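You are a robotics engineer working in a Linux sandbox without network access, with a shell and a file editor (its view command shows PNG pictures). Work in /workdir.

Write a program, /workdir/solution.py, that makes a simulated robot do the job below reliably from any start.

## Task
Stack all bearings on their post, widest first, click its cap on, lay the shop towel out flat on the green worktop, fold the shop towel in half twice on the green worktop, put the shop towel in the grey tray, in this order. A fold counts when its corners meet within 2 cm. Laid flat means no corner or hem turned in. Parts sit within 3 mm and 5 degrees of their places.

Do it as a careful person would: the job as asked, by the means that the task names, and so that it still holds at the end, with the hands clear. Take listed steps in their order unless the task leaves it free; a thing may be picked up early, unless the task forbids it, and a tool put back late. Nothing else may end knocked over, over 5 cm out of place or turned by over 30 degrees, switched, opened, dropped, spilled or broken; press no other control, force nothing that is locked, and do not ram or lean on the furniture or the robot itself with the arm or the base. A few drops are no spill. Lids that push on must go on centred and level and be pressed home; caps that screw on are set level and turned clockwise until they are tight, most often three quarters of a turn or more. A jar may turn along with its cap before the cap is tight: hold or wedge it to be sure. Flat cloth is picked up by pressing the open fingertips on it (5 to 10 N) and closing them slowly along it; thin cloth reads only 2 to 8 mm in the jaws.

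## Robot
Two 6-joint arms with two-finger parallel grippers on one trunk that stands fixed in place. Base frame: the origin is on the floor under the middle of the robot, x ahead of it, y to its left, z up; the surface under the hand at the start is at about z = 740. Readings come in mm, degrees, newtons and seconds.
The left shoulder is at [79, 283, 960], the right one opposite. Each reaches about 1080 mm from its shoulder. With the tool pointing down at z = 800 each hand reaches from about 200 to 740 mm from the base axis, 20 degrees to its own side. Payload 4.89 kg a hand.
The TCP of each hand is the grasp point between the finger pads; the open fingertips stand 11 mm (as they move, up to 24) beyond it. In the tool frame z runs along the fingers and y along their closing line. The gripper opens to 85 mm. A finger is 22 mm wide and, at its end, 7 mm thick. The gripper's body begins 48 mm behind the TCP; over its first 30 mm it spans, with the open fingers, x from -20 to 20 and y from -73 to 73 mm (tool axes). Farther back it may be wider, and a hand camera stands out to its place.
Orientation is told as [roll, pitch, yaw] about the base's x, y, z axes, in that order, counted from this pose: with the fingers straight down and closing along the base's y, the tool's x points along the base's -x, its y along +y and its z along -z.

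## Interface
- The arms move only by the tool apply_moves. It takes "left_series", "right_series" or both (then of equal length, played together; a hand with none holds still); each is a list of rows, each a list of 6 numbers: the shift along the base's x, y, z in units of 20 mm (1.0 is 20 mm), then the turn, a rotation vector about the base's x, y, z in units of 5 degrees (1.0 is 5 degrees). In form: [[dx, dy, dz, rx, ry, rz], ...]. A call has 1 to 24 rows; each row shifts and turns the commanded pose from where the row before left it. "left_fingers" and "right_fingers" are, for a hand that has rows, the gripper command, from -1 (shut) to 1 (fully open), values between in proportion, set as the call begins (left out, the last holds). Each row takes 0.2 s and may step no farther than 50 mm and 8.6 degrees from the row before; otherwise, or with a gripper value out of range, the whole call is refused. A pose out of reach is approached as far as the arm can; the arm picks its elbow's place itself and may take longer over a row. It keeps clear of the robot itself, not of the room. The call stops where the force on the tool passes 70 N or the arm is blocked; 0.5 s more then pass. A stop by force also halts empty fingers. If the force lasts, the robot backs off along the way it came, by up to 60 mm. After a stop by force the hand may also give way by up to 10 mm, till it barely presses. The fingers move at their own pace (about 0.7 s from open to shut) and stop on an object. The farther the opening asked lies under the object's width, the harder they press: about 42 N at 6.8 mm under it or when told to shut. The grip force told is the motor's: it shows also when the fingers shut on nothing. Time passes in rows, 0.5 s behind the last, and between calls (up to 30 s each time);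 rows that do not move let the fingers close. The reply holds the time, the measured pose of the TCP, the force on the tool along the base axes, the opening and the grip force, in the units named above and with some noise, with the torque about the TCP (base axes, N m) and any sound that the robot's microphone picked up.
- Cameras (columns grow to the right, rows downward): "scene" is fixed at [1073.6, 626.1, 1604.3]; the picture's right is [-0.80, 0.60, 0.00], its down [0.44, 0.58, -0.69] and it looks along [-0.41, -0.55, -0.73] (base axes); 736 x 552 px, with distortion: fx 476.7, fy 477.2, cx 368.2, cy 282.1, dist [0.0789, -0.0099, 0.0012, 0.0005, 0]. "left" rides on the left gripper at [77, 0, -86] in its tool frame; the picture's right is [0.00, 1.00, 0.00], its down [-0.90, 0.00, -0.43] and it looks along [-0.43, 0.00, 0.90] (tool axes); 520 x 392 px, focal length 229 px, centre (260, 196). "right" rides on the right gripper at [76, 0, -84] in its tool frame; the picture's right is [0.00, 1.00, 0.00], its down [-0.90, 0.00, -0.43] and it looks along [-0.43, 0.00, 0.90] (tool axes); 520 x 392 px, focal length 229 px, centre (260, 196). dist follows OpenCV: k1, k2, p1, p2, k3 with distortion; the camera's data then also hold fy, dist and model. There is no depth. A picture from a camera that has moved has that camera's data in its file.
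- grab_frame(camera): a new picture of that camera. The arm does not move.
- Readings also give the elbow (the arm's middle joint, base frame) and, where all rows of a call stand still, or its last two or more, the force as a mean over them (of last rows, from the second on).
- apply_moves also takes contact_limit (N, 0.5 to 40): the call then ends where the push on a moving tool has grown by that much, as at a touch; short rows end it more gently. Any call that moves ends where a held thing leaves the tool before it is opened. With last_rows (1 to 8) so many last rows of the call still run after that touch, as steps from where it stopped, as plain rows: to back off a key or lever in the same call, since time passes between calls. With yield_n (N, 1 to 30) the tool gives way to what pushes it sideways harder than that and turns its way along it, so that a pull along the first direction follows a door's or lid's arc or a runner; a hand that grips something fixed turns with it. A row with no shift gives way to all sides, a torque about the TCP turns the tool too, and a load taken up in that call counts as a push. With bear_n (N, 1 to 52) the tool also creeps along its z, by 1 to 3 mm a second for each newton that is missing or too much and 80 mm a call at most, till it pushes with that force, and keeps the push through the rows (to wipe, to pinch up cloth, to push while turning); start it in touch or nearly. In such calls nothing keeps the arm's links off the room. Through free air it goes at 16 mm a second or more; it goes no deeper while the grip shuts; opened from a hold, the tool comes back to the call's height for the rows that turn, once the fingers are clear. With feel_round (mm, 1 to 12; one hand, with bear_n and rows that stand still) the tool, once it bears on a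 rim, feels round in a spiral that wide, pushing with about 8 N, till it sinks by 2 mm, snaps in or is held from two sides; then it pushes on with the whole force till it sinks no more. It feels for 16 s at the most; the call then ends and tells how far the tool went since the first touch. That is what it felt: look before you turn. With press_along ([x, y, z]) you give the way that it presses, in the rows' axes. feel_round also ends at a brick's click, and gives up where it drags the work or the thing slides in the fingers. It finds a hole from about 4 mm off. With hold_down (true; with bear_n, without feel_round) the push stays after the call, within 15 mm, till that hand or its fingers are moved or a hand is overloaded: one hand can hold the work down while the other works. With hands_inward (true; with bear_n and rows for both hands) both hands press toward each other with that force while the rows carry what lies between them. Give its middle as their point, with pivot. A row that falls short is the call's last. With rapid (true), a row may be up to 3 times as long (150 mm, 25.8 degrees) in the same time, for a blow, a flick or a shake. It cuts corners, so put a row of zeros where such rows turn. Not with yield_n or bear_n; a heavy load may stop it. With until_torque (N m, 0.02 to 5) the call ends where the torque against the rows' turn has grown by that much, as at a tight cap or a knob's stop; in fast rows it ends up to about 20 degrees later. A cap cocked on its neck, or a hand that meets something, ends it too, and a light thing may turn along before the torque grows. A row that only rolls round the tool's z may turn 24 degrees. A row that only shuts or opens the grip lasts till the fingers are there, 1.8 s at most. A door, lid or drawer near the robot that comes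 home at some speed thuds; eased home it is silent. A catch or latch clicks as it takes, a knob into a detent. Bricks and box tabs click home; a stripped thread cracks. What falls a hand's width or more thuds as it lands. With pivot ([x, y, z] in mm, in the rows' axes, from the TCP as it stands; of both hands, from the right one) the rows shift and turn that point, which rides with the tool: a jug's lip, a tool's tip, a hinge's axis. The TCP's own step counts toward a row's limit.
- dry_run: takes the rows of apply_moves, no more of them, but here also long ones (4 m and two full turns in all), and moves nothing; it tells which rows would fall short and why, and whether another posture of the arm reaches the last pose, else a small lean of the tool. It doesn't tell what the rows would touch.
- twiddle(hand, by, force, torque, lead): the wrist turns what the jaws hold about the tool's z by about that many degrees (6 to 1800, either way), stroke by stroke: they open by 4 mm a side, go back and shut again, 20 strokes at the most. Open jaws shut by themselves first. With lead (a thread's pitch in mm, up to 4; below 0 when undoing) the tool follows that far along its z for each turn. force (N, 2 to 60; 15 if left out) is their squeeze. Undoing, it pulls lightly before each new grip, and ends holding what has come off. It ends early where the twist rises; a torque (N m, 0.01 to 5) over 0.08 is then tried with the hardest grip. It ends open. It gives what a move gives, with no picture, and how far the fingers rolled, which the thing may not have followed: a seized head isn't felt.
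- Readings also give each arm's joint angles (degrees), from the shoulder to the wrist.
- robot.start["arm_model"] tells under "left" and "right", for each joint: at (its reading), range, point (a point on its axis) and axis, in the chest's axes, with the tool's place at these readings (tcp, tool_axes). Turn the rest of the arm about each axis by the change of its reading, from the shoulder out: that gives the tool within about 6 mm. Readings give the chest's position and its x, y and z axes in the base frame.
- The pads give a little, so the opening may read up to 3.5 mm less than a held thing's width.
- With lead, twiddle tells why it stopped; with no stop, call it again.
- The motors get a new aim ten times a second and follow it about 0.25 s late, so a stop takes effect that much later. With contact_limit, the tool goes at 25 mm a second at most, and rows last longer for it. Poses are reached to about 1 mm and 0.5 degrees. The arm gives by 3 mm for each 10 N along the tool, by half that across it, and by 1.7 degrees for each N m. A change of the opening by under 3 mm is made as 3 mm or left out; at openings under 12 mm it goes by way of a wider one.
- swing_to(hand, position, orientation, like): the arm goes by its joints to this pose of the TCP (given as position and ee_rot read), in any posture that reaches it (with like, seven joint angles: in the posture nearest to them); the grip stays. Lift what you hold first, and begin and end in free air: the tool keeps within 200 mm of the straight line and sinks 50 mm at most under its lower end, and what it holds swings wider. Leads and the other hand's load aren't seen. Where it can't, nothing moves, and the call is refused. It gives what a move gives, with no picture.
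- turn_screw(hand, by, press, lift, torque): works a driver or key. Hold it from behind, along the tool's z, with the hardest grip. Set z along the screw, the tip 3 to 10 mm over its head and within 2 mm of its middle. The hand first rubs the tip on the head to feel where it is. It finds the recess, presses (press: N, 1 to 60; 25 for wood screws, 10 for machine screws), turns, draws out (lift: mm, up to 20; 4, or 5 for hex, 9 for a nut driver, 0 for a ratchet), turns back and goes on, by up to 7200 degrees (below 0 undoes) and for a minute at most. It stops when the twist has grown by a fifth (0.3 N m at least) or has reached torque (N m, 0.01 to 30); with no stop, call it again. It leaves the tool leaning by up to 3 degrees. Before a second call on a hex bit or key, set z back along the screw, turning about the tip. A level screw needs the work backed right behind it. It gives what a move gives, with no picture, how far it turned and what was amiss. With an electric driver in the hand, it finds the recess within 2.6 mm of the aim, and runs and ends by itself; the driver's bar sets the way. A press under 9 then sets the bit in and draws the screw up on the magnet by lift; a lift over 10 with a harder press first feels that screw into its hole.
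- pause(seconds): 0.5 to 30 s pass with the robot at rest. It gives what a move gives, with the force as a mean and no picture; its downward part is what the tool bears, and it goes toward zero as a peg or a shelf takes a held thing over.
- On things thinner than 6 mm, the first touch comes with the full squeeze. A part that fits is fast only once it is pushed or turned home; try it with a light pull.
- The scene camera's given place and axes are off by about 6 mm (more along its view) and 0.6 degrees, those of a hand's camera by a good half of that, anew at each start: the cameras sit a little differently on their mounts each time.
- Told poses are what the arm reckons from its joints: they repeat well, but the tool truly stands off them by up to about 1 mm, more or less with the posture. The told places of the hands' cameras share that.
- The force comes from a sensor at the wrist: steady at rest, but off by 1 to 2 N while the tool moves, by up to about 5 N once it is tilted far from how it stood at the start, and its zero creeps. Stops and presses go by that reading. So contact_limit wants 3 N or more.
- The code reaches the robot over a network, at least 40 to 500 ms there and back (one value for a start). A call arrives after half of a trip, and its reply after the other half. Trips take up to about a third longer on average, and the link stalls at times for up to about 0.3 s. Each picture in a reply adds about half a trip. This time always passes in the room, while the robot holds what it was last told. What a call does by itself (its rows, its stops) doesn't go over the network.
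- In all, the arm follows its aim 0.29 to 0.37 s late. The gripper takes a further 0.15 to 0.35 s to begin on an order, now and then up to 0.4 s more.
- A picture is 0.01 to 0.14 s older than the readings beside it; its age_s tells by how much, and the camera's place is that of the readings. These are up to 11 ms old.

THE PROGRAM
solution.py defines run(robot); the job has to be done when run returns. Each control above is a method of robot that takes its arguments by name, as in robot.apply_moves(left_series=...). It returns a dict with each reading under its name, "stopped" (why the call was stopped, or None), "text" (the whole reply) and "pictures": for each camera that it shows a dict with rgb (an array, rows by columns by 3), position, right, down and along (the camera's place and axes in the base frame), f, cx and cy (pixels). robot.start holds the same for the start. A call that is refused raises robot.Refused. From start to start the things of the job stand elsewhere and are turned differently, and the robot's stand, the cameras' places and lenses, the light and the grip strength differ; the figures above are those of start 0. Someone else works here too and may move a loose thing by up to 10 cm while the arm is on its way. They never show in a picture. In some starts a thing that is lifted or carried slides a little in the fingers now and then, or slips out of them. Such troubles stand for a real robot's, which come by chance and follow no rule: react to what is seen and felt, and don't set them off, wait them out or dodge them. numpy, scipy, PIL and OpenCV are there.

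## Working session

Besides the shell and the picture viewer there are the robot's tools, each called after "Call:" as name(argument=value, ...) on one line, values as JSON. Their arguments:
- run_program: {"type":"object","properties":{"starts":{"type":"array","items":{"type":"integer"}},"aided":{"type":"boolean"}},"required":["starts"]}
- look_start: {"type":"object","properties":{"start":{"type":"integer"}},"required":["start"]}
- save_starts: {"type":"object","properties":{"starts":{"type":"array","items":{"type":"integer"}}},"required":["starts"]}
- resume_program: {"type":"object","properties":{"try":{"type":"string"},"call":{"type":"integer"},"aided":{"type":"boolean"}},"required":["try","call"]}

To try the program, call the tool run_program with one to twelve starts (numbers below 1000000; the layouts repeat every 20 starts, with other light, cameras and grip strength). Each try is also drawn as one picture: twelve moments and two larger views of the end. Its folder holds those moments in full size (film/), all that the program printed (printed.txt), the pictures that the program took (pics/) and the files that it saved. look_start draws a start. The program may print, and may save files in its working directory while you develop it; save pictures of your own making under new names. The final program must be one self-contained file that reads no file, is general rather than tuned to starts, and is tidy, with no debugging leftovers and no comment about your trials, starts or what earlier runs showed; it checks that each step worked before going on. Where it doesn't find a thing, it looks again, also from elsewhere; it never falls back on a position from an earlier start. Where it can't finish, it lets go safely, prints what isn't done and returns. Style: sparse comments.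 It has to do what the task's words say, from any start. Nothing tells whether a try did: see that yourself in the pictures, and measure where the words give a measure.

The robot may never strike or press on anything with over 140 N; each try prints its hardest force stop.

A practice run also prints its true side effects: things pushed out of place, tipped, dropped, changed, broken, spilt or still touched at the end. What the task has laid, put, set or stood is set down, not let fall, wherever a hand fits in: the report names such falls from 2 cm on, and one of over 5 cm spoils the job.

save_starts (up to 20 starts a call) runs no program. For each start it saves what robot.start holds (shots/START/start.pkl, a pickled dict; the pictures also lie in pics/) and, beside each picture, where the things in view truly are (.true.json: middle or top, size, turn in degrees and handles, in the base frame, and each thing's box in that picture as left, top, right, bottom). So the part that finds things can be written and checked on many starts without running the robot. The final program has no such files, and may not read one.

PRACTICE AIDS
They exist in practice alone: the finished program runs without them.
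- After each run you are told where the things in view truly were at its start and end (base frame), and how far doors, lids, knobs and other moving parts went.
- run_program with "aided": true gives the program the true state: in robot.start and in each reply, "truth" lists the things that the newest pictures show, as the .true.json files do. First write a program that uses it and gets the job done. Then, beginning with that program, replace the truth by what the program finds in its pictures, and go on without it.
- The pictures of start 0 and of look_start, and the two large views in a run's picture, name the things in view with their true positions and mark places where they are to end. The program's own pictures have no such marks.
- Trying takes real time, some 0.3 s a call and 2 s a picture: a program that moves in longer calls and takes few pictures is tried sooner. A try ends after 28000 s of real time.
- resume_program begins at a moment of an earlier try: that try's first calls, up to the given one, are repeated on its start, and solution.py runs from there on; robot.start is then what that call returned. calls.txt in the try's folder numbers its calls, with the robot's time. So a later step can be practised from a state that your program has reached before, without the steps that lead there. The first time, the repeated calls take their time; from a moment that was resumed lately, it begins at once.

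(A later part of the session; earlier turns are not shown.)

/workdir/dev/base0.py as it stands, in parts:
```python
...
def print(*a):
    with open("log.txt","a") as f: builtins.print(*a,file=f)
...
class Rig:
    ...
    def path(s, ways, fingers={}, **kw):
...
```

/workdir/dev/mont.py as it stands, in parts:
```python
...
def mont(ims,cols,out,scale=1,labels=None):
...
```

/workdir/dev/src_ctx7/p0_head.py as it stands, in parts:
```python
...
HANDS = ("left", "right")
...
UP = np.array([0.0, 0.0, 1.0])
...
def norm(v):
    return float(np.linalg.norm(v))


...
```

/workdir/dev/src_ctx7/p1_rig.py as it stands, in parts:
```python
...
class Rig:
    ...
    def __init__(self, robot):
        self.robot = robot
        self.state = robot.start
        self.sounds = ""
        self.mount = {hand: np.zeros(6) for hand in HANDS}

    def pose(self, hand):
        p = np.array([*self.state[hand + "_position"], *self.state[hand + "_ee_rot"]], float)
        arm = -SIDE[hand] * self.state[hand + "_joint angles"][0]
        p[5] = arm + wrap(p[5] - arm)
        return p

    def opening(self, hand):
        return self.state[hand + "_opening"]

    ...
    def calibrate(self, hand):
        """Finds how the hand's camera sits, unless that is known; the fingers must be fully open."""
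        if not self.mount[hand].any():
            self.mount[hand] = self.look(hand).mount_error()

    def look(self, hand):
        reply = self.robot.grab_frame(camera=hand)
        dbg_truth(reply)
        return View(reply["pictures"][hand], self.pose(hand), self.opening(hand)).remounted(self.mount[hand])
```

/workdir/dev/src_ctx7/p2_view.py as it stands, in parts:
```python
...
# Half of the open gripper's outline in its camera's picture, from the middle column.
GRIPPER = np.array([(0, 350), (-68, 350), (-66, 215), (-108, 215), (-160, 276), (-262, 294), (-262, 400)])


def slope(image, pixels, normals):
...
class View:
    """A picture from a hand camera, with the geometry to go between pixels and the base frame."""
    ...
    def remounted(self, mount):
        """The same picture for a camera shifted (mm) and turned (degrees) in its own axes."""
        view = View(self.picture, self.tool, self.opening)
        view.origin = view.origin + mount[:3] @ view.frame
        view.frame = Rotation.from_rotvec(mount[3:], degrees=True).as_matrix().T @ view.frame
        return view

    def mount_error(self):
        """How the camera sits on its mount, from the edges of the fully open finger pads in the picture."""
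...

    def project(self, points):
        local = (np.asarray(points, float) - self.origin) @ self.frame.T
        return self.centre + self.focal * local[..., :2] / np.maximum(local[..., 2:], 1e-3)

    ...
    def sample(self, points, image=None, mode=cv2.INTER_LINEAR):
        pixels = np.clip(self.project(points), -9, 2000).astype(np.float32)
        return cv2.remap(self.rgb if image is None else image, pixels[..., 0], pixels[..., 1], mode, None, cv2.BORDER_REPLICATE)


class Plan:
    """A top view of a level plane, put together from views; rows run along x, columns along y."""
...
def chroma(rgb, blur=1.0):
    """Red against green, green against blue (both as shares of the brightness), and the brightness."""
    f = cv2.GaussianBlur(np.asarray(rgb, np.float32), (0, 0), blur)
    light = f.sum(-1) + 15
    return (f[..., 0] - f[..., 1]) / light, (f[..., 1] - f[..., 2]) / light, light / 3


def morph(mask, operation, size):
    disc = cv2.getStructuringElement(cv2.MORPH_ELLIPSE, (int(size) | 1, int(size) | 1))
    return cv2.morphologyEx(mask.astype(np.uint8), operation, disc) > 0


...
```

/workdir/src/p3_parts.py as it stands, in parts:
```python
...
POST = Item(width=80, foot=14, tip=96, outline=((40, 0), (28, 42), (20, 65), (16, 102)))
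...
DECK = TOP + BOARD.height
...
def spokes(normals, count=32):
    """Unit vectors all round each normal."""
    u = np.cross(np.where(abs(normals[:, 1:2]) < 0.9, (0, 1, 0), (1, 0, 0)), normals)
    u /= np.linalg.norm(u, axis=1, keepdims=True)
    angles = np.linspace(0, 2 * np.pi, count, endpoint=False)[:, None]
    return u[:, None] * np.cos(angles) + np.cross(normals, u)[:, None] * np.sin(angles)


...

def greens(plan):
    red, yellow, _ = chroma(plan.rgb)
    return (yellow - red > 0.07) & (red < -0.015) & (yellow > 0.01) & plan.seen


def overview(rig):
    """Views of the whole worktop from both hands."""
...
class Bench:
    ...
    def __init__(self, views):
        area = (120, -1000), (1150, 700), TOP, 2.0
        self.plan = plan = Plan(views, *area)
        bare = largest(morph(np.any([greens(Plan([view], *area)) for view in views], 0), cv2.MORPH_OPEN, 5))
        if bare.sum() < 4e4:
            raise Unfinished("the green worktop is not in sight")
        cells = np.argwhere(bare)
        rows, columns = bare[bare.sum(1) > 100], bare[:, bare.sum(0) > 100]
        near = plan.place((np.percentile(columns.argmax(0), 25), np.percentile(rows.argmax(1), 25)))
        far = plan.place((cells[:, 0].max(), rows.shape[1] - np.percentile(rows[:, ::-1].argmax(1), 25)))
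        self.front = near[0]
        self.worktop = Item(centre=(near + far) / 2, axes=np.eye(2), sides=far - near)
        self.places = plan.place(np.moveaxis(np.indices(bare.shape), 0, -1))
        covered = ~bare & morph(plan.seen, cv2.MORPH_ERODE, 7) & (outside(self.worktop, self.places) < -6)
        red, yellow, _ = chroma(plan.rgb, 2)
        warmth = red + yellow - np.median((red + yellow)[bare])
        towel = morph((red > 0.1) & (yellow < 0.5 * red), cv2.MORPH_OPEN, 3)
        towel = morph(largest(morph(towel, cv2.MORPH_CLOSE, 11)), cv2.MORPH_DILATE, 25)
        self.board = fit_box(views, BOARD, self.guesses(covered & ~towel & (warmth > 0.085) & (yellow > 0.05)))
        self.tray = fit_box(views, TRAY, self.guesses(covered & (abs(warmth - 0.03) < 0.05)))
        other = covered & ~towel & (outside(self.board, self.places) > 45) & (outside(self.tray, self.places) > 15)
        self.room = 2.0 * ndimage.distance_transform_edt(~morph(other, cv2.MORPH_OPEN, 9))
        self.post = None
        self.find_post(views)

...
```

```bash
cd /workdir; sed -n 360,386p runs/028_start23/log.txt | cut -c1-330; echo; sed -n 328,376p runs/028_start35/log.txt | cut -c1-330; echo; sed -n 334,348p runs/028_start32/log.txt | cut -c1-250; for s in 25 28 29 30 31 38 39; do echo == $s; grep -A4 "cap held" runs/028_start$s/log.txt | cut -c1-250; done
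```

```text
      mv 409.2 2 {'l': 39}  |l [692.4 122.1 914.7   0.8  24.2   0.4] F[-0.2  0.6 -1.1] o38.9/0 
      mv 410.6 3   |l [692.9 121.7 811.3   0.4  24.8   0.3] F[ 0.7 -0.5 -0.3] o38.9/0 
      mv 413.1 9  {'contact_limit': 5} |l [693.  122.  778.7   0.5  24.1   0.3] F[0.6 0.  0.2] o38.9/0 
   take cap [692.7 122.1 779.2   0.6  24.4   0.3] 39 short -0.55 shift [-0.1  0.1]
      mv 414.9 2 {'l': 0}  |l [693.  122.  778.6   0.5  24.1   0.3] F[ 0.8 -0.   0.1] o23.6/38 
      mv 416.3 3   |l [693.2 122.4 914.2   0.5  24.    0.3] F[ 0.7 -0.6 -0.4] o23.6/38 
      mv 417.7 3   |l [572.1  38.9 913.8   0.2  33.   -0.3] F[ 0.5 -0.2 -0.9] o23.6/38 
   cap held [-0.4 -0.1  5.9] 2.61 0.43
   post [471.7  39.6 763. ] 0.18
      mv 419.2 2   |l [478.8  39.7 913.6   0.2  33.    0.2] F[0.3 0.3 0.6] o23.6/38 
      mv 420.1 1   |l [479.   39.7 894.4  -0.4  33.1  -0.2] F[ 0.6 -0.4 -0.2] o23.6/38 
      mv 423.1 14  {'contact_limit': 5} |l [479.6  40.  877.8  -0.3  32.8  -0.2] F[-0.1  0.   0.1] o23.6/38 stopped in row 12 (left hand): the force on the tool changed by as much as was asked; the commanded pose now l
      mv 430.3 6  {'bear_n': 10, 'press_along': [0.0, 0.0, -1.0], 'feel_round': 4} |l [480.   41.3 876.2  -0.3  33.2   0.3] F[ 1.8 -0.3  7.1] o23.6/38 stopped in row 6 (left hand): it sank and bears again, or is held from two sides; the commanded pose is now th heard=snap
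      mv 431.2 1   |l [480.8  41.9 913.2  -0.4  33.    0.2] F[  0.7   0.2 -12. ] o23.6/38 
      mv 432.4 2   |l [572.9  40.5 914.3   0.   33.4  -0.1] F[  0.6  -0.7 -12.2] o24.0/38 
   cap held [-0.8  3.  -0.2] 26.56 0.99
   post [561.7  41.1 763. ] 0.11
      mv 433.5 1   |l [557.5  99.3 914.2  -0.4  32.9  -0.2] F[  1.    0.7 -12.2] o24.0/38 
   cap held [-0.3  3.6 -0.5] 27.88 0.94
   post [617.9 101.1 763. ] 0.02
      mv 434.8 2   |l [497.5 149.9 914.2   0.4  32.9   0.2] F[  1.5   0.4 -12.4] o24.0/38 
      mv 436.2 3   |l [652.3  94.3 913.3   0.1  33.3   0.4] F[ -0.1   0.9 -12.4] o24.0/38 
      mv 437.5 3   |l [656.   94.5 870.1  -0.1  33.9  -0.3] F[-3.7  0.6 -0.8] o25.2/38 stopped in row 3 (left hand): the force on the tool passed its limit at 73 N (the readings are from after the 
      mv 440.1 1 {'l': 36}  |l [656.3  94.3 871.4   0.   34.   -0.3] F[ 0.5  0.1 -2.2] o36.4/0 
      mv 441.0 1   |l [656.2  94.3 910.6  -0.1  33.6  -0.3] F[0.2 0.  0. ] o36.4/0 
      mv 443.0 3 {'l': 85}  |l [485.   39.6 923.8   0.1  33.    0.2] F[1.2 0.1 0.1] o85.2/0 
      mv 444.5 3 {'l': 85}  |l [452.2  40.1 928.2  -0.3   0.    0. ] F[ 0.   1.  -1.2] o85.2/0 

      mv 546.9 2   |l [ 330.    96.5  820.4   -0.4   32.8 -135.1] F[ 0.1 -0.7 -0.2] o85.1/0 
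      mv 550.8 5   |l [ 338.5  105.   823.9    0.5    0.3 -135. ] F[ 0.5 -0.2  0.2] o85.1/0 
   end contrast 0.0 1 0.86
   FIT cap cap n91 [335.3 106.3 752.9] tilt 29 score 0.0 err [-3.7  1.3 -1.1] ttilt 31 0.47
      mv 553.7 2   |l [ 338.3  105.5  913.     0.6    0.3 -135. ] F[ 0.9  0.5 -0.7] o85.1/0 
      mv 556.8 9 {'l': 39}  |l [329.9 106.1 914.4  -1.2   3.3  -0.2] F[ 1.2  0.9 -0.3] o39.2/0 
      mv 558.5 3   |l [329.1 107.1 807.2  -0.9   3.5  -0.3] F[0.9 0.4 0. ] o39.2/0 
      mv 561.5 9  {'contact_limit': 5} |l [328.8 105.7 774.6  -1.    3.5  -0.3] F[ 1.2  0.5 -0.3] o39.2/0 
   take cap [329.5 106.6 775.   -0.8   3.5  -0.3] 39 short -0.44 shift [ 0.7 -0.8]
      mv 564.3 2 {'l': 0}  |l [328.8 105.7 774.7  -1.    3.5  -0.3] F[ 0.5  0.4 -0.2] o24.1/21 
      mv 566.1 3   |l [329.  106.1 913.9  -0.8   3.5  -0.2] F[ 0.6  0.2 -0.1] o24.1/20 
      mv 567.9 3   |l [523.8  90.  913.9   0.1  33.   -0.1] F[ 2.2  2.1 -0.8] o24.1/21 
      mv 570.4 2   |l [604.1 145.3 914.   -0.1  33.   -0.1] F[ 2.8  1.8 -0.9] o24.1/21 
      mv 572.2 3   |l [603.  145.5 792.3  -0.1  33.   -0.1] F[ 2.5  2.  -0.7] o24.1/21 
      mv 574.7 11  {'contact_limit': 5} |l [604.8 145.  781.   -0.1  33.   -0.1] F[ 2.6  1.6 -0.4] o24.1/21 stopped in row 7 (left hand): the force on the tool changed by as much as was asked; the commanded pose now li
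      mv 576.4 1 {'l': 36}  |l [604.8 145.  781.3  -0.1  33.   -0.1] F[ 2.3  1.9 -0.5] o35.5/0 
      mv 578.3 3   |l [604.3 145.  914.3   0.2  32.8   0.1] F[ 2.1  2.8 -1.4] o35.5/0 
      mv 580.7 3 {'l': 85}  |l [436.1  90.5 923.5   0.2  33.2   0.1] F[ 2.4  2.1 -0.5] o85.1/0 
      mv 583.2 3 {'l': 85}  |l [403.4  90.  929.   -0.3   0.1  -0.2] F[ 1.   0.4 -0.7] o85.1/0 
      mv 585.5 2 {'l': 85}  |l [476.1 130.1 915.2   0.1  21.9   0.1] F[ 1.6  1.3 -0.3] o85.1/0 
      mv 587.8 2 {'l': 85}  |l [607.9 130.9 915.6   0.1  22.1   0.1] F[ 1.3  1.6 -0.5] o85.1/0 
      mv 590.2 2 {'l': 85}  |l [745.3 130.7 916.2   0.1  22.    0.2] F[1.6 1.5 0.4] o85.1/0 
   post [423.5  90.1 763. ] 0.19
      mv 593.2 2 {'l': 85}  |l [619.1 146.1 914.   -0.2  32.7  -0.3] F[ 2.   2.3 -0.5] o84.7/0 
      mv 594.8 2   |l [617.4 146.2 820.5  -0.2  33.2  -0.2] F[ 2.7  2.2 -0.3] o84.7/0 
      mv 597.7 5   |l [605.7 145.9 824.    0.    0.2   0.2] F[ 0.6  0.6 -0.6] o85.1/0 
   end contrast 0.0 1 0.99
   FIT cap cap n100 [602.5 145.1 755.9] tilt 9 score 0.0 err [-0.5  0.1 -2.1] ttilt 0 0.54
      mv 600.6 2   |l [604.5 146.6 913.5   0.    0.1   0.2] F[ 0.7  1.  -0.3] o85.1/0 
      mv 602.8 2 {'l': 39}  |l [606.  144.8 914.2  -0.5  24.1  -0.1] F[ 1.9  1.7 -0.3] o39.6/0 
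      mv 604.6 3   |l [604.6 145.5 810.6  -0.5  23.8  -0.1] F[ 1.8  1.6 -0.9] o39.6/0 
      mv 607.4 8  {'contact_limit': 5} |l [604.5 145.4 778.7  -0.5  23.8  -0.6] F[1.5 1.5 0.3] o39.6/0 
   take cap [604.8 145.3 778.7  -0.6  24.   -0.3] 39 short 0.04 shift [0.1 0.1]
      mv 610.2 2 {'l': 0}  |l [604.6 145.5 778.9  -0.9  24.1  -0.8] F[1.7 1.4 0.2] o24.1/21 
      mv 612.1 3   |l [603.9 146.2 913.4  -0.9  24.1  -0.8] F[ 2.3  2.4 -1.2] o24.1/20 
      mv 613.6 2   |l [524.3  89.5 914.9   0.2  32.7   0.1] F[ 2.6  2.6 -0.4] o24.1/20 
   cap held [0.  0.4 5.5] 1.89 0.64
   post [423.   90.3 763. ] 0.17
      mv 616.0 2   |l [429.   89.7 913.2   0.1  32.8   0.1] F[ 2.5  1.8 -1.1] o24.1/21 
      mv 617.4 1   |l [429.1  90.  894.9  -0.3  33.3  -0.1] F[ 2.   2.1 -0.6] o24.1/21 
      mv 620.8 14  {'contact_limit': 5} |l [429.8  90.1 878.   -0.2  33.2  -0.1] F[1.9 1.7 0. ] o24.1/21 stopped in row 12 (left hand): the force on the tool changed by as much as was asked; the commanded pose now l
      mv 630.8 6  {'bear_n': 10, 'press_along': [0.0, 0.0, -1.0], 'feel_round': 4} |l [431.9  90.7 876.7  -0.4  33.   -0.1] F[1.4 1.6 7.3] o24.1/21 stopped in row 6 (left hand): it sank and bears again, or is held from two sides; the commanded pose is now th heard=snap
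      mv 632.1 1   |l [432.8  91.8 913.4  -0.4  32.9  -0.1] F[  2.5   2.1 -12.9] o24.1/20 
      mv 634.6 2   |l [523.2  89.9 915.6   0.   33.2   0.1] F[  2.    2.  -12.8] o24.1/21 
      mv 637.0 2   |l [604.2 145.7 913.8  -0.1  33.2  -0.1] F[  2.3   2.1 -12.6] o24.1/21 
      mv 638.7 3   |l [606.2 144.8 864.4   0.   33.3  -0.2] F[-1.4  3.2 -4.1] o25.2/21 stopped in row 3 (left hand): the force on the tool passed its limit at 70 N (the readings are from after the 
      mv 642.2 1 {'l': 36}  |l [606.8 145.  864.4   0.   33.4  -0.3] F[ 1.7  2.  -2.1] o36.3/0 
      mv 643.8 2   |l [606.9 144.8 911.   -0.1  33.2  -0.2] F[ 2.1  2.5 -1. ] o36.3/0 
      mv 646.3 3 {'l': 85}  |l [437.1  90.7 924.    0.3  33.    0.3] F[ 2.   1.8 -0.7] o85.1/0 

   FIT cap cap n88 [546.9 244.  756.4] tilt 8 score 0.0 err [-1.1 -0.  -1.6] ttilt 0 0.61
      mv 434.6 2   |l [547.8 244.3 913.8  -0.3   0.2  -0.2] F[ 0.2  0.2 -0.2] o85.3/0 
      mv 436.9 4 {'l': 39}  |l [554.5 248.2 914.4   1.2  40.2  30.5] F[ 0.9 -1.2 -1. ] o39.6/0 
      mv 438.3 3   |l [553.9 247.7 809.3   0.9  40.9  30.7] F[ 0.5 -1.1 -1. ] o39.6/0 
      mv 440.7 8  {'contact_limit': 5} |l [554.8 247.2 777.1   1.   40.2  30.3] F[ 0.1 -1.2 -0.8] o39.6/0 
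   take cap [554.6 248.  777.6   1.1  40.5  30.7] 39 short -0.47 shift [-0.3 -0.9]
      mv 442.6 2 {'l': 0}  |l [554.8 247.2 777.2   1.   40.2  30.3] F[ 0.2 -1.4 -0.7] o24.1/26 
      mv 444.9 3   |l [555.9 247.  913.5   1.2  40.3  30.5] F[ 0.7 -0.8 -1.8] o24.1/27 
      mv 446.3 3   |l [472.5 190.2 914.1  -0.2  32.9   0.1] F[ 1.2 -1.  -1. ] o24.1/27 
      mv 447.9 2   |l [553.9 244.3 914.4   0.1  33.1   0.1] F[ 0.  -1.3 -1.6] o24.1/26 
      mv 449.3 3   |l [553.2 244.3 791.9   0.2  33.1   0.1] F[-0.1 -1.4 -1. ] o24.1/27 
      mv 451.4 11  {'contact_limit': 5} |l [553.7 243.9 779.2   0.2  33.2   0.1] F[ 0.3 -1.1 -1.1] o24.1/27 stopped in row 7 (left hand): the force on the tool changed by as much as was asked; the commanded pose now li
      mv 452.9 1 {'l': 36}  |l [553.7 243.9 779.2   0.2  33.1   0.1] F[ 0.2 -1.  -1.2] o36.0/0 
      mv 454.3 3   |l [553.1 244.  914.1   0.2  33.    0.1] F[ 0.2 -1.4 -1.6] o36.0/0 
      mv 456.4 3 {'l': 85}  |l [384.9 190.5 924.2   0.   32.9   0. ] F[ 1.  -1.1 -1.3] o85.0/0 
== 25
   cap held [-0.2 -1.2 -2. ] 12.85 0.83
   post [371.4 190.1 763. ] 0.19
      mv 518.4 2   |l [375.9 190.  914.1   0.1  33.    0.2] F[ 0.   1.8 -0.8] o24.0/21 
      mv 519.5 1   |l [376.7 189.1 902.4  -0.4  32.9  -0.5] F[-0.2  2.1  0. ] o24.0/21 
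      mv 522.3 14  {'contact_limit': 5} |l [376.9 189.7 888.6  -0.2  33.   -0.1] F[ 0.1  2.8 -0.3] o24.0/21 stopped in row 10 (left hand): the force on the tool changed by as much as was asked; the commanded pose now l
== 28
   cap held [-0.1 -0.5  4.1] 1.08 0.57
   post [472.7 138.9 763. ] 0.17
      mv 355.9 2   |l [478.8 140.  914.2  -0.2  32.8  -0.3] F[-0.7 -1.6  0. ] o23.5/21 
      mv 356.8 1   |l [478.7 139.6 896.    0.3  33.3   0.5] F[-0.6 -2.5  0.9] o23.5/21 
      mv 358.9 14  {'contact_limit': 5} |l [479.9 138.5 886.8   0.2  33.3   0.5] F[-1.5 -2.6  0.7] o23.5/21 stopped in row 8 (left hand): the force on the tool changed by as much as was asked; the commanded pose now li
== 29
   cap held [0.7 3.5 2.2] 22.57 1.0
   post [373.3 140.  763. ] 0.2
      mv 363.2 2   |l [376.4 140.6 913.3  -0.2  32.8  -0. ] F[-0.1  0.   0.4] o24.0/35 
      mv 364.2 1   |l [377.9 139.1 897.7   0.2  33.2   0.2] F[-0.3  0.4  0.3] o24.0/35 
      mv 367.3 14  {'contact_limit': 5} |l [378.5 139.8 878.5  -0.4  33.   -0.1] F[ 0.8 -1.6 -2.4] o24.0/35 stopped in row 12 (left hand): the force on the tool changed by as much as was asked; the commanded pose now l heard=snap
== 30
   cap held [ 0.1 -0.6  3.1] 1.66 0.43
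   post [282.9  69.8 754. ] 0.05
      mv 496.7 1   |l [558.7 199.7 913.4  -0.1  33.    0.1] F[ 0.1  1.4 -1.1] o23.9/30 
   cap held [-0.  -1.2  3. ] 2.09 0.34
   post [473.5 138.7 763. ] 0.19
      mv 498.5 2   |l [479.6 139.8 914.2  -0.1  32.9  -0.1] F[ 0.4  1.7 -1.7] o23.9/30 
      mv 499.6 1   |l [480.2 139.7 897.2  -0.2  32.9  -0.2] F[ 0.2  1.2 -1.8] o23.9/30 
      mv 502.9 14  {'contact_limit': 5} |l [479.8 139.9 877.8  -0.2  32.9  -0.2] F[-0.1  0.6 -0.4] o23.9/30 stopped in row 13 (left hand): the force on the tool changed by as much as was asked; the commanded pose now l
== 31
   cap held [-0.9  0.7  3.3] 1.79 1.85
   post [371.7 190.7 763. ] 0.2
      mv 360.5 2   |l [378.8 189.7 913.1   0.   33.1  -0. ] F[ 1.3  0.3 -0.6] o23.9/38 
      mv 361.4 1   |l [378.6 189.6 897.4   0.   33.1  -0. ] F[ 0.6  1.1 -0.4] o23.9/37 
      mv 364.4 14  {'contact_limit': 5} |l [378.5 189.9 878.9   0.   33.1  -0. ] F[ 0.7 -0.4  2.5] o23.9/38 stopped in row 12 (left hand): the force on the tool changed by as much as was asked; the commanded pose now l
== 38
   cap held [-0.6  2.4 -2.2] 21.99 0.77
   post [320.9 139.  763. ] 0.19
      mv 419.5 2   |l [326.3 139.7 913.7   0.1  32.9   0.4] F[-0.4 -0.6 -0.5] o24.0/29 
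      mv 420.6 1   |l [326.5 139.8 902.   -0.2  33.4  -0.4] F[ 0.4 -0.9 -0.7] o24.0/29 
      mv 423.3 14  {'contact_limit': 5} |l [327.4 139.5 887.3   0.1  32.9  -0.2] F[ 1.4 -2.1 -1.4] o24.0/29 stopped in row 11 (left hand): the force on the tool changed by as much as was asked; the commanded pose now l
== 39
   cap held [-1.2  0.3  4.2] 2.75 0.6
   post [518.3 141.  763. ] 0.18
      mv 489.1 2   |l [525.7 140.9 913.5   0.1  32.9   0.2] F[-0.7 -0.6  3. ] o23.5/29 
      mv 490.1 1   |l [526.1 140.7 895.9   0.1  33.   -0.3] F[-0.9  0.   3.3] o23.5/29 
      mv 493.1 14  {'contact_limit': 5} |l [526.5 140.5 879.   -0.2  33.1  -0.1] F[-1.8 -0.6  3.3] o23.5/29 stopped in row 12 (left hand): the force on the tool changed by as much as was asked; the commanded pose now l
```

```bash
cd /workdir; cat dev/load.py dev/mont.py dev/crop.py; ls runs/028_start32 | head -5; ls runs/028_start32/pics | head -3; python3 - <<'E'
import sys; sys.path.insert(0,'dev')
from load import *
import pickle,cv2,numpy as np
ims=[]
for d,n in (('028_start32',90),('028_start32',99),('028_start35',93),('028_start35',102),('028_start23',103),('028_start29',None)):
    if n is None: continue
    o,T=pickle.load(open(f'runs/{d}/look_{n:02d}.pkl','rb'))
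    pic,tool,op=o['views'][0]
    print(d,n,tool,op)
    ims.append(cv2.resize(np.asarray(pic['rgb'])[150:330,170:350,::-1],None,fx=2,fy=2,interpolation=cv2.INTER_CUBIC))
cv2.imwrite('pics/m.png',np.hstack(ims))
E
```

```text
import glob,sys,os,re
sys.path.insert(0,'/workdir/dev')
from mont import mont
exec(open('/workdir/dev/dbg.py').read())
def dbg(*a): print(*[round(float(x), 2) if isinstance(x, (float, _np.floating)) else x for x in a])
exec(''.join(open(f).read() for f in sorted(glob.glob('/workdir/src/p*.py'))))
import sys,cv2,numpy as np,os
def mont(ims,cols,out,scale=1,labels=None):
    ims=[cv2.resize(i,None,fx=scale,fy=scale,interpolation=cv2.INTER_CUBIC if scale>1 else cv2.INTER_AREA) for i in ims]
    h=max(i.shape[0] for i in ims); w=max(i.shape[1] for i in ims)
    rows=(len(ims)+cols-1)//cols
    M=np.zeros((rows*h,cols*w,3),np.uint8)
    for k,i in enumerate(ims):
        if i.ndim==2: i=cv2.cvtColor(i,cv2.COLOR_GRAY2BGR)
        i=i.copy()
        if labels: cv2.putText(i,labels[k],(4,16),0,0.5,(0,255,255),1,cv2.LINE_AA)
        M[k//cols*h:k//cols*h+i.shape[0],k%cols*w:k%cols*w+i.shape[1]]=i
    cv2.imwrite(out,M)
if __name__=='__main__':
    cols=int(sys.argv[1]); sc=float(sys.argv[2]); fs=sys.argv[3:]
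    mont([cv2.imread(f) for f in fs],cols,'/workdir/pics/m.png',sc,[os.path.basename(f)[:-4] for f in fs])
import sys,cv2,numpy as np
sys.path.insert(0,'/workdir/dev')
from mont import mont
x0,y0,x1,y1=map(int,sys.argv[1].split(',')); s=float(sys.argv[2]); cols=int(sys.argv[3])
ims=[cv2.resize(cv2.imread(f)[y0:y1,x0:x1],None,fx=s,fy=s,interpolation=cv2.INTER_CUBIC) for f in sys.argv[4:]]
mont(ims,cols,'/workdir/pics/m.png',1,[f.split('/')[-1] for f in sys.argv[4:]])
calls.txt
cloth_00.jpg
cloth_01.jpg
cloth_02.jpg
cloth_03.jpg
000_left.json
000_left.png
000_right.json
028_start32 90 [472.5 190.2 914.1  -0.2  32.9   0.1] 24.1
028_start32 99 [473.  189.7 913.4  -0.1  33.1  -0.1] 23.8
028_start35 93 [523.8  90.  913.9   0.1  33.   -0.1] 24.1
028_start35 102 [524.3  89.5 914.9   0.2  32.7   0.1] 24.1
028_start23 103 [572.1  38.9 913.8   0.2  33.   -0.3] 23.6
```

View /workdir/pics/m.png

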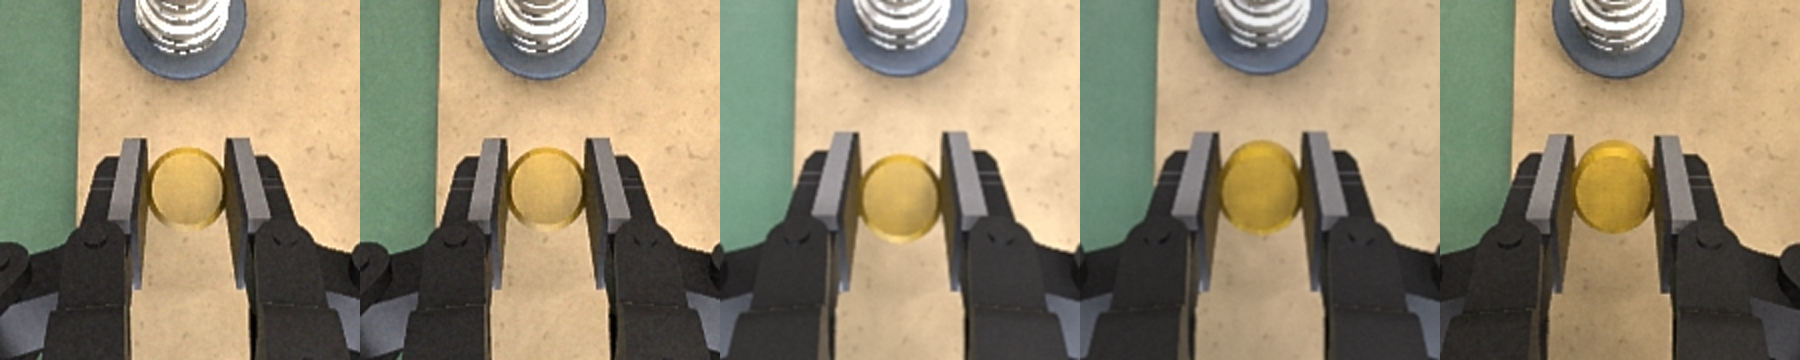

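```bash
cd /workdir; cat dev/t_bench.py | head -40; python3 - <<'E'
import sys; sys.path.insert(0,'dev')
from load import *
import pickle,cv2,numpy as np
ims=[]
for d in ('028_start27','028_start37','028_start30'):
    o,T=pickle.load(open(f'runs/{d}/overview_00.pkl','rb'))
    views=[View(*v).remounted(o['mount'][HANDS[i%2]]) for i,v in enumerate(o['views'])]
    print([ (k,v.get('centre')) for k,v in T.items() if 'post' in k or 'board' in k])
    c=np.array([v['centre'] for k,v in T.items() if 'board' in k][0][:2])
    p=Plan(views,c-270,c+270,DECK+POST.foot,1.5)
    red,yellow,_=chroma(p.rgb)
    blue=(red + yellow < -0.015) & (yellow < 0.01) & p.seen
    ims+= [np.clip(p.rgb,0,255).astype('uint8')[...,::-1], (blue*255).astype('uint8')]
mont(ims,6,'pics/m.png',0.85)
E
```

```text
exec(open('/workdir/dev/load.py').read())
ims=[]
for f in sys.argv[1:]:
    d,T=pickle.load(open(f,'rb')); V=[View(*v).remounted(d.get('mount',{h:np.zeros(6) for h in HANDS})[HANDS[k%2]]) for k,v in enumerate(d['views'])]
    t0=time.time(); b=Bench(V); dt=time.time()-t0
    p=np.array(T['bearing post']['centre'][:2]); W=p+(274,-350); tr=T['grey tray']
    g=blue_disc(Plan(V[::2],b.board.centre-230,b.board.centre+230,763)); P,c=fit_post(V[::2],np.r_[g,763],3)
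    print(f[5:16],'front',round(b.front-W[0]+394),'y',b.worktop.centre[1]-W[1],b.worktop.sides,'board',b.board.centre-p-(85,40),round(wrap(b.board.yaw,180),1),'tray',b.tray.centre-tr.get('top',tr.get('centre'))[:2],round(wrap(b.tray.yaw-tr['yaw'],90),1),'post',g-p,P[:2]-p,round(c,2),round(dt,1))
    im=np.clip(b.plan.rgb,0,255).astype('uint8'); im[b.room==0]=(255,0,255)
    for x in (b.board,b.tray,b.worktop): im[abs(outside(x,b.places))<2]=255
    ims.append(im[...,::-1])
mont(ims,4,'pics/m.png',0.45)
[('bearing board', [558.0, 280.0, 744.0]), ('bearing post', [473.0, 240.0, 804.0])]
[('bearing post', [373.0, 90.0, 804.0]), ('bearing board', [458.0, 130.0, 744.0])]
[('bearing board', [558.0, 180.0, 744.0]), ('bearing post', [473.0, 140.0, 804.0])]
```

View /workdir/pics/m.png

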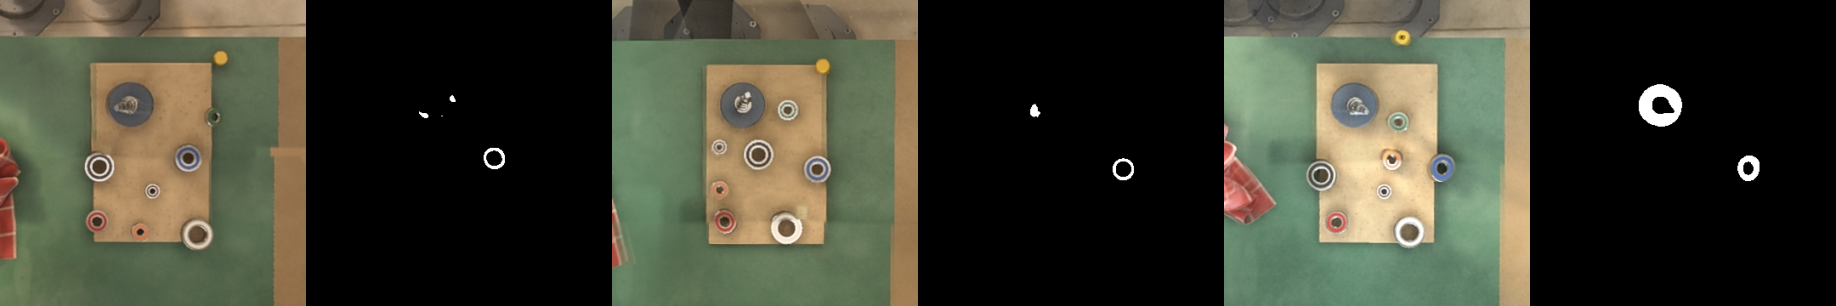

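```bash
cd /workdir; cat > dev/t_wb.py <<'E'
exec(open('/workdir/dev/load.py').read())
np.set_printoptions(precision=2)
rows=[]
for f in sorted(glob.glob('runs/*/overview_00.pkl')):
    d,T=pickle.load(open(f,'rb'))
    if 'bearing post' not in T or 'mount' not in d: continue
    V=[View(*v).remounted(d['mount'][HANDS[k%2]]) for k,v in enumerate(d['views'])]
    p=np.array(T['bearing post']['centre'][:2])
    if abs(p[1]-T['bearing board']['centre'][1]+40)>3: continue
    for h in (0,1):
        gs=[]
        for v in V[h::2]:
            r,y,l=chroma(v.rgb)
            g=(y-r>0.07)&(r<-0.015)&(y>0.01)&(v.free>0)
            t=np.log(v.rgb[g].astype(float)+1)
            gs.append(np.r_[np.median(-np.diff(t),0),np.median(t.mean(1))])
        gs=np.array(gs)
        if h==0:
            v=V[0]
            ring=np.r_[p,763]+35*spokes(UP[None]); t=np.log(v.sample(ring)[0].astype(float)+1); post=np.median(-np.diff(t),0)
            b=np.array([[np.r_[p+(85,40)+(a,c),749] for a in range(-140,141,20) for c in range(-90,91,20)]]); t=np.log(v.sample(b)[0].astype(float)+1); board=np.median(-np.diff(t),0)
            rows.append(np.r_[gs[:,:2].mean(0),post,board,gs[:,2].mean()])
            print(f[5:16],'green',gs[:,:2].mean(0),'sd',gs[:,:2].std(0),'L',gs[:,2],'post',post,'board',board,end=' ')
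        else: print('right',gs[:,:2].mean(0))
R=np.array(rows); print(R.mean(0),R.std(0)); print('post-green',(R[:,2:4]-R[:,:2]).std(0),'board-green',(R[:,4:6]-R[:,:2]).std(0))
E
python3 dev/t_wb.py | awk '!s[$3$4$5]++' | tail -45
```

```text
011_start0/ green [-0.27  0.18] sd [0. 0.] L [4.69 4.6  4.63] post [-0.11 -0.11] board [0.12 0.24] right [-0.26  0.19]
011_start12 green [-0.22  0.23] sd [0.01 0.  ] L [4.56 4.57 4.6 ] post [-0.05 -0.07] board [0.18 0.29] right [-0.26  0.22]
011_start16 green [-0.23  0.26] sd [0. 0.] L [4.81 4.72 4.74] post [-0.05 -0.02] board [0.16 0.31] right [-0.19  0.28]
011_start18 green [-0.3   0.16] sd [0.01 0.  ] L [4.8  4.7  4.82] post [-0.12 -0.13] board [0.1  0.21] right [-0.26  0.17]
011_start3/ green [-0.23  0.25] sd [0.01 0.01] L [4.94 4.86 4.97] post [-0.06 -0.05] board [0.14 0.28] right [-0.26  0.22]
011_start9/ green [-0.24  0.22] sd [0.   0.01] L [4.82 4.59 4.73] post [-0.07 -0.08] board [0.15 0.26] right [-0.22  0.25]
012_start9/ green [-0.24  0.21] sd [0.   0.01] L [4.76 4.61 4.74] post [-0.08 -0.09] board [0.15 0.26] right [-0.23  0.25]
013_start18 green [-0.3   0.17] sd [0.01 0.  ] L [4.8  4.69 4.82] post [-0.12 -0.13] board [0.1  0.21] right [-0.26  0.17]
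017_start10 green [-0.23  0.2 ] sd [0.01 0.  ] L [4.65 4.62 4.72] post [-0.06 -0.11] board [0.17 0.25] right [-0.25  0.2 ]
017_start18 green [-0.29  0.16] sd [0.01 0.  ] L [4.81 4.69 4.84] post [-0.12 -0.12] board [0.1  0.21] right [-0.26  0.16]
017_start5/ green [-0.25  0.23] sd [0.   0.01] L [4.81 4.6  4.7 ] post [-0.08 -0.07] board [0.13 0.25] right [-0.26  0.21]
021_start15 green [-0.2   0.23] sd [0.   0.01] L [4.81 4.84 4.76] post [-0.04 -0.05] board [0.17 0.27] right [-0.2   0.22]
021_start3/ green [-0.23  0.24] sd [0.01 0.01] L [5.   4.9  5.01] post [-0.06 -0.04] board [0.08 0.27] right [-0.25  0.22]
021_start7/ green [-0.22  0.24] sd [0.01 0.  ] L [4.9  4.81 4.79] post [-0.06 -0.05] board [0.16 0.28] right [-0.21  0.23]
021_start8/ green [-0.22  0.2 ] sd [0.01 0.01] L [4.8  4.68 4.88] post [-0.06 -0.09] board [0.16 0.24] right [-0.23  0.2 ]
026_start16 green [-0.22  0.26] sd [0.01 0.  ] L [4.71 4.68 4.75] post [-0.05 -0.02] board [0.16 0.32] right [-0.18  0.28]
028_start25 green [-0.21  0.18] sd [0.01 0.01] L [4.71 4.57 4.73] post [-0.05 -0.12] board [0.18 0.23] right [-0.24  0.2 ]
028_start27 green [-0.16  0.3 ] sd [0.01 0.01] L [4.53 4.44 4.67] post [ 0.02 -0.01] board [0.23 0.35] right [-0.18  0.3 ]
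028_start29 green [-0.25  0.21] sd [0.01 0.01] L [4.74 4.68 4.78] post [-0.09 -0.09] board [0.13 0.25] right [-0.21  0.23]
028_start30 green [-0.27  0.21] sd [0.02 0.  ] L [4.86 4.72 4.69] post [-0.1  -0.08] board [0.13 0.25] right [-0.23  0.22]
028_start31 green [-0.23  0.23] sd [0.01 0.01] L [4.74 4.65 4.76] post [-0.06 -0.06] board [0.16 0.26] right [-0.24  0.23]
028_start32 green [-0.23  0.22] sd [0.01 0.01] L [4.75 4.68 4.58] post [-0.05 -0.07] board [0.17 0.26] right [-0.22  0.21]
028_start35 green [-0.25  0.17] sd [0.01 0.01] L [4.78 4.73 4.8 ] post [-0.07 -0.11] board [0.13 0.21] right [-0.23  0.17]
028_start37 green [-0.19  0.3 ] sd [0.01 0.01] L [4.54 4.48 4.47] post [-0.02 -0.01] board [0.21 0.35] right [-0.27  0.27]
028_start39 green [-0.27  0.2 ] sd [0.01 0.  ] L [4.66 4.61 4.74] post [-0.1  -0.09] board [0.12 0.23] right [-0.35  0.15]
[-0.24  0.22 -0.07 -0.08  0.15  0.27  4.71] [0.03 0.03 0.03 0.03 0.03 0.03 0.09]
post-green [0.01 0.01] board-green [0.01 0.01]
```

```bash
cd /workdir; cat > dev/t_open.py <<'E'
import glob,re,ast,numpy as np
seen=set(); R=[]
for f in glob.glob('runs/*/log.txt'):
    for l in open(f):
        m=re.match(r'\s+TRUE (\S*) (\[\[.*\]\]) (True|False) (\S+)',l)
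        if not m or m.group(2) in seen: continue
        seen.add(m.group(2)); C=np.array(ast.literal_eval(m.group(2)),float)
        if C.shape[1]<3: continue
        d=np.sort([np.linalg.norm((C[i]-C[j])[:2]) for i in range(4) for j in range(i)])
        if d[0]>250 and C[:,2].max()<790: R.append((d[4],d[0],d[1],d[5],C[:,2].max()-740,float(m.group(4))-740,m.group(3),f[5:16]))
for r in sorted(R): print('diag %.0f %.0f side %.0f %.0f cz %.0f top %.0f'%(r[0],r[3],r[1],r[2],r[4],r[5]),r[6][0],end=' | ')
E
python3 dev/t_open.py | fold -w 230; python3 - <<'E'
import json,glob
f=sorted(glob.glob('/workdir/shots/0/pics/*.true.json'))[0]
t=json.load(open(f)); t=t['things'] if isinstance(t,dict) else t
print([x for x in t if 'towel' in x['name']])
E
```

```text
[{'name': 'shop towel', 'centre': [712.0, -206.0, 761.0], 'corners': [[814.0, -269.0, 744.0], [806.0, -76.0, 744.0], [622.0, -153.0, 779.0], [653.0, -308.0, 752.0]], 'top_z': 815.0, 'own_corners': [[684.0, -205.0, 741.0], [627.0, -290.0, 759.0], [769.0, -255.0, 741.0], [806.0, -76.0, 744.0]], 'lies_open': 0.25, 'box': [0, 213, 68, 285]}]
```

```bash
cd /workdir; cp -r src dev/src_ctx8; python3 - <<'E'
import re
def sub(f,a,b,n=1):
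    s=open(f).read(); assert s.count(a)>=1,(f,a); open(f,'w').write(s.replace(a,b) if n==0 else s.replace(a,b,n))
sub('src/p1_rig.py','''        self.mount = {hand: np.zeros(6) for hand in HANDS}
''','''        self.mount = {hand: np.zeros(6) for hand in HANDS}
        self.gain = {hand: np.ones(3) for hand in HANDS}
''')
sub('src/p1_rig.py','''        """Finds how the hand's camera sits, unless that is known; the fingers must be fully open."""
        if not self.mount[hand].any():
            self.mount[hand] = self.look(hand).mount_error()
''','''        """Finds how the hand's camera sits and sees colours, unless that is known; the fingers must be fully open."""
        if not self.mount[hand].any():
            view = self.look(hand)
            self.mount[hand] = view.mount_error()
            self.gain[hand] *= view.balance()
''')
sub('src/p1_rig.py','''        return View(reply["pictures"][hand], self.pose(hand), self.opening(hand)).remounted(self.mount[hand])
''','''        picture = reply["pictures"][hand]
        rgb = np.clip(picture["rgb"] * self.gain[hand] + 0.5, 0, 255).astype(np.uint8)
        return View({**picture, "rgb": rgb}, self.pose(hand), self.opening(hand)).remounted(self.mount[hand])
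''')
sub('src/p2_view.py','''    def project(self, points):''','''    def balance(self):
        """Gains of red, green and blue that give the worktop its usual colour."""
        green = greens(self.rgb) & (self.free > 0)
        if green.mean() < 0.03:
            return np.ones(3)
        gain = np.array(WORKTOP_GREEN) / np.median(self.rgb[green], 0)
        return gain / gain.mean()

    def project(self, points):''')
sub('src/p2_view.py','''(-262, 400)])
''','''(-262, 400)])
WORKTOP_GREEN = (0.79, 1.0, 0.8)
''')
sub('src/p2_view.py','''def morph(mask''','''def greens(rgb):
    red, yellow, _ = chroma(rgb)
    return (yellow - red > 0.07) & (red < -0.015) & (yellow > 0.01)


def morph(mask''')
sub('src/p3_parts.py','''def greens(plan):
    red, yellow, _ = chroma(plan.rgb)
    return (yellow - red > 0.07) & (red < -0.015) & (yellow > 0.01) & plan.seen


''','')
sub('src/p3_parts.py','greens(Plan([view], *area))','greens(Plan([view], *area).rgb)')
E
cat >> dev/load.py <<'E'
def gains(run):
    d,T=pickle.load(open(run+'/overview_00.pkl','rb'))
    return {h:View(*d['views'][k]).balance() for k,h in enumerate(HANDS)}
def bal(v,g):
    return ({**v[0],'rgb':np.clip(v[0]['rgb']*g+0.5,0,255).astype('uint8')},v[1],v[2])
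E
cat > dev/t_cap4.py <<'E'
exec(open('/workdir/dev/load.py').read())
np.set_printoptions(precision=2)
for run in sorted(glob.glob('runs/0[12]*')):
    if not os.path.exists(run+'/overview_00.pkl') or not os.path.exists(run+'/look_10.pkl'): continue
    g=gains(run)['left']; lo=[];bg=[]
    for f in sorted(glob.glob(run+'/look_*.pkl')):
        d,T=pickle.load(open(f,'rb'))
        if 'keeper cap' not in T: continue
        v=View(*bal(d['views'][0],g)).remounted(d['mount']['left']); c=np.array(T['keeper cap']['centre'])
        px=v.project(c)
        if not(20<px[0]<500 and 20<px[1]<340) or not v.free[int(px[1]),int(px[0])] or T['keeper cap'].get('tilt',0)>5: continue
        t=np.log(cv2.GaussianBlur(v.rgb.astype(np.float32),(0,0),0.6)+15); y=t[...,1]-t[...,2]; r=t[...,0]-t[...,1]
        top=v.sample(c+9*UP+np.array([2,5,8])[:,None,None]*spokes(UP[None]),y)
        out=v.sample(c-9*UP+np.array([24,30])[:,None,None]*spokes(UP[None]),y)
        if np.median(top)>0.35: lo.append(np.percentile(top,10)); bg.append(np.percentile(out,70))
    if lo: print(run,g,len(lo),np.percentile(lo,[0,10,50,90]),np.percentile(bg,[50,90]))
E
python3 dev/t_cap4.py
```

```text
runs/017_start18 [1.07 0.99 0.94] 18 [0.7  0.73 0.79 0.89] [0.24 0.25]
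runs/028_start23 [0.99 0.99 1.01] 35 [0.49 0.56 0.74 0.88] [0.23 0.26]
runs/028_start25 [1.01 1.02 0.97] 10 [0.55 0.6  0.77 0.98] [0.27 0.28]
runs/028_start28 [1. 1. 1.] 8 [0.65 0.66 0.72 0.9 ] [0.24 0.25]
runs/028_start29 [1.01 1.   0.99] 4 [0.56 0.56 0.6  0.76] [0.24 0.25]
runs/028_start30 [1.02 0.99 0.99] 8 [0.65 0.66 0.72 0.88] [0.25 0.26]
runs/028_start31 [1.   0.99 1.01] 10 [0.56 0.59 0.71 0.83] [0.23 0.24]
runs/028_start32 [0.99 1.   1.01] 66 [0.4  0.45 0.74 0.93] [0.24 0.25]
runs/028_start35 [1.03 1.02 0.95] 16 [0.51 0.55 0.68 0.93] [0.25 0.27]
runs/028_start38 [0.99 0.99 1.02] 53 [0.44 0.67 0.91 1.02] [0.24 0.26]
runs/028_start39 [1.03 0.99 0.97] 7 [0.65 0.7  0.78 0.94] [0.23 0.24]
```

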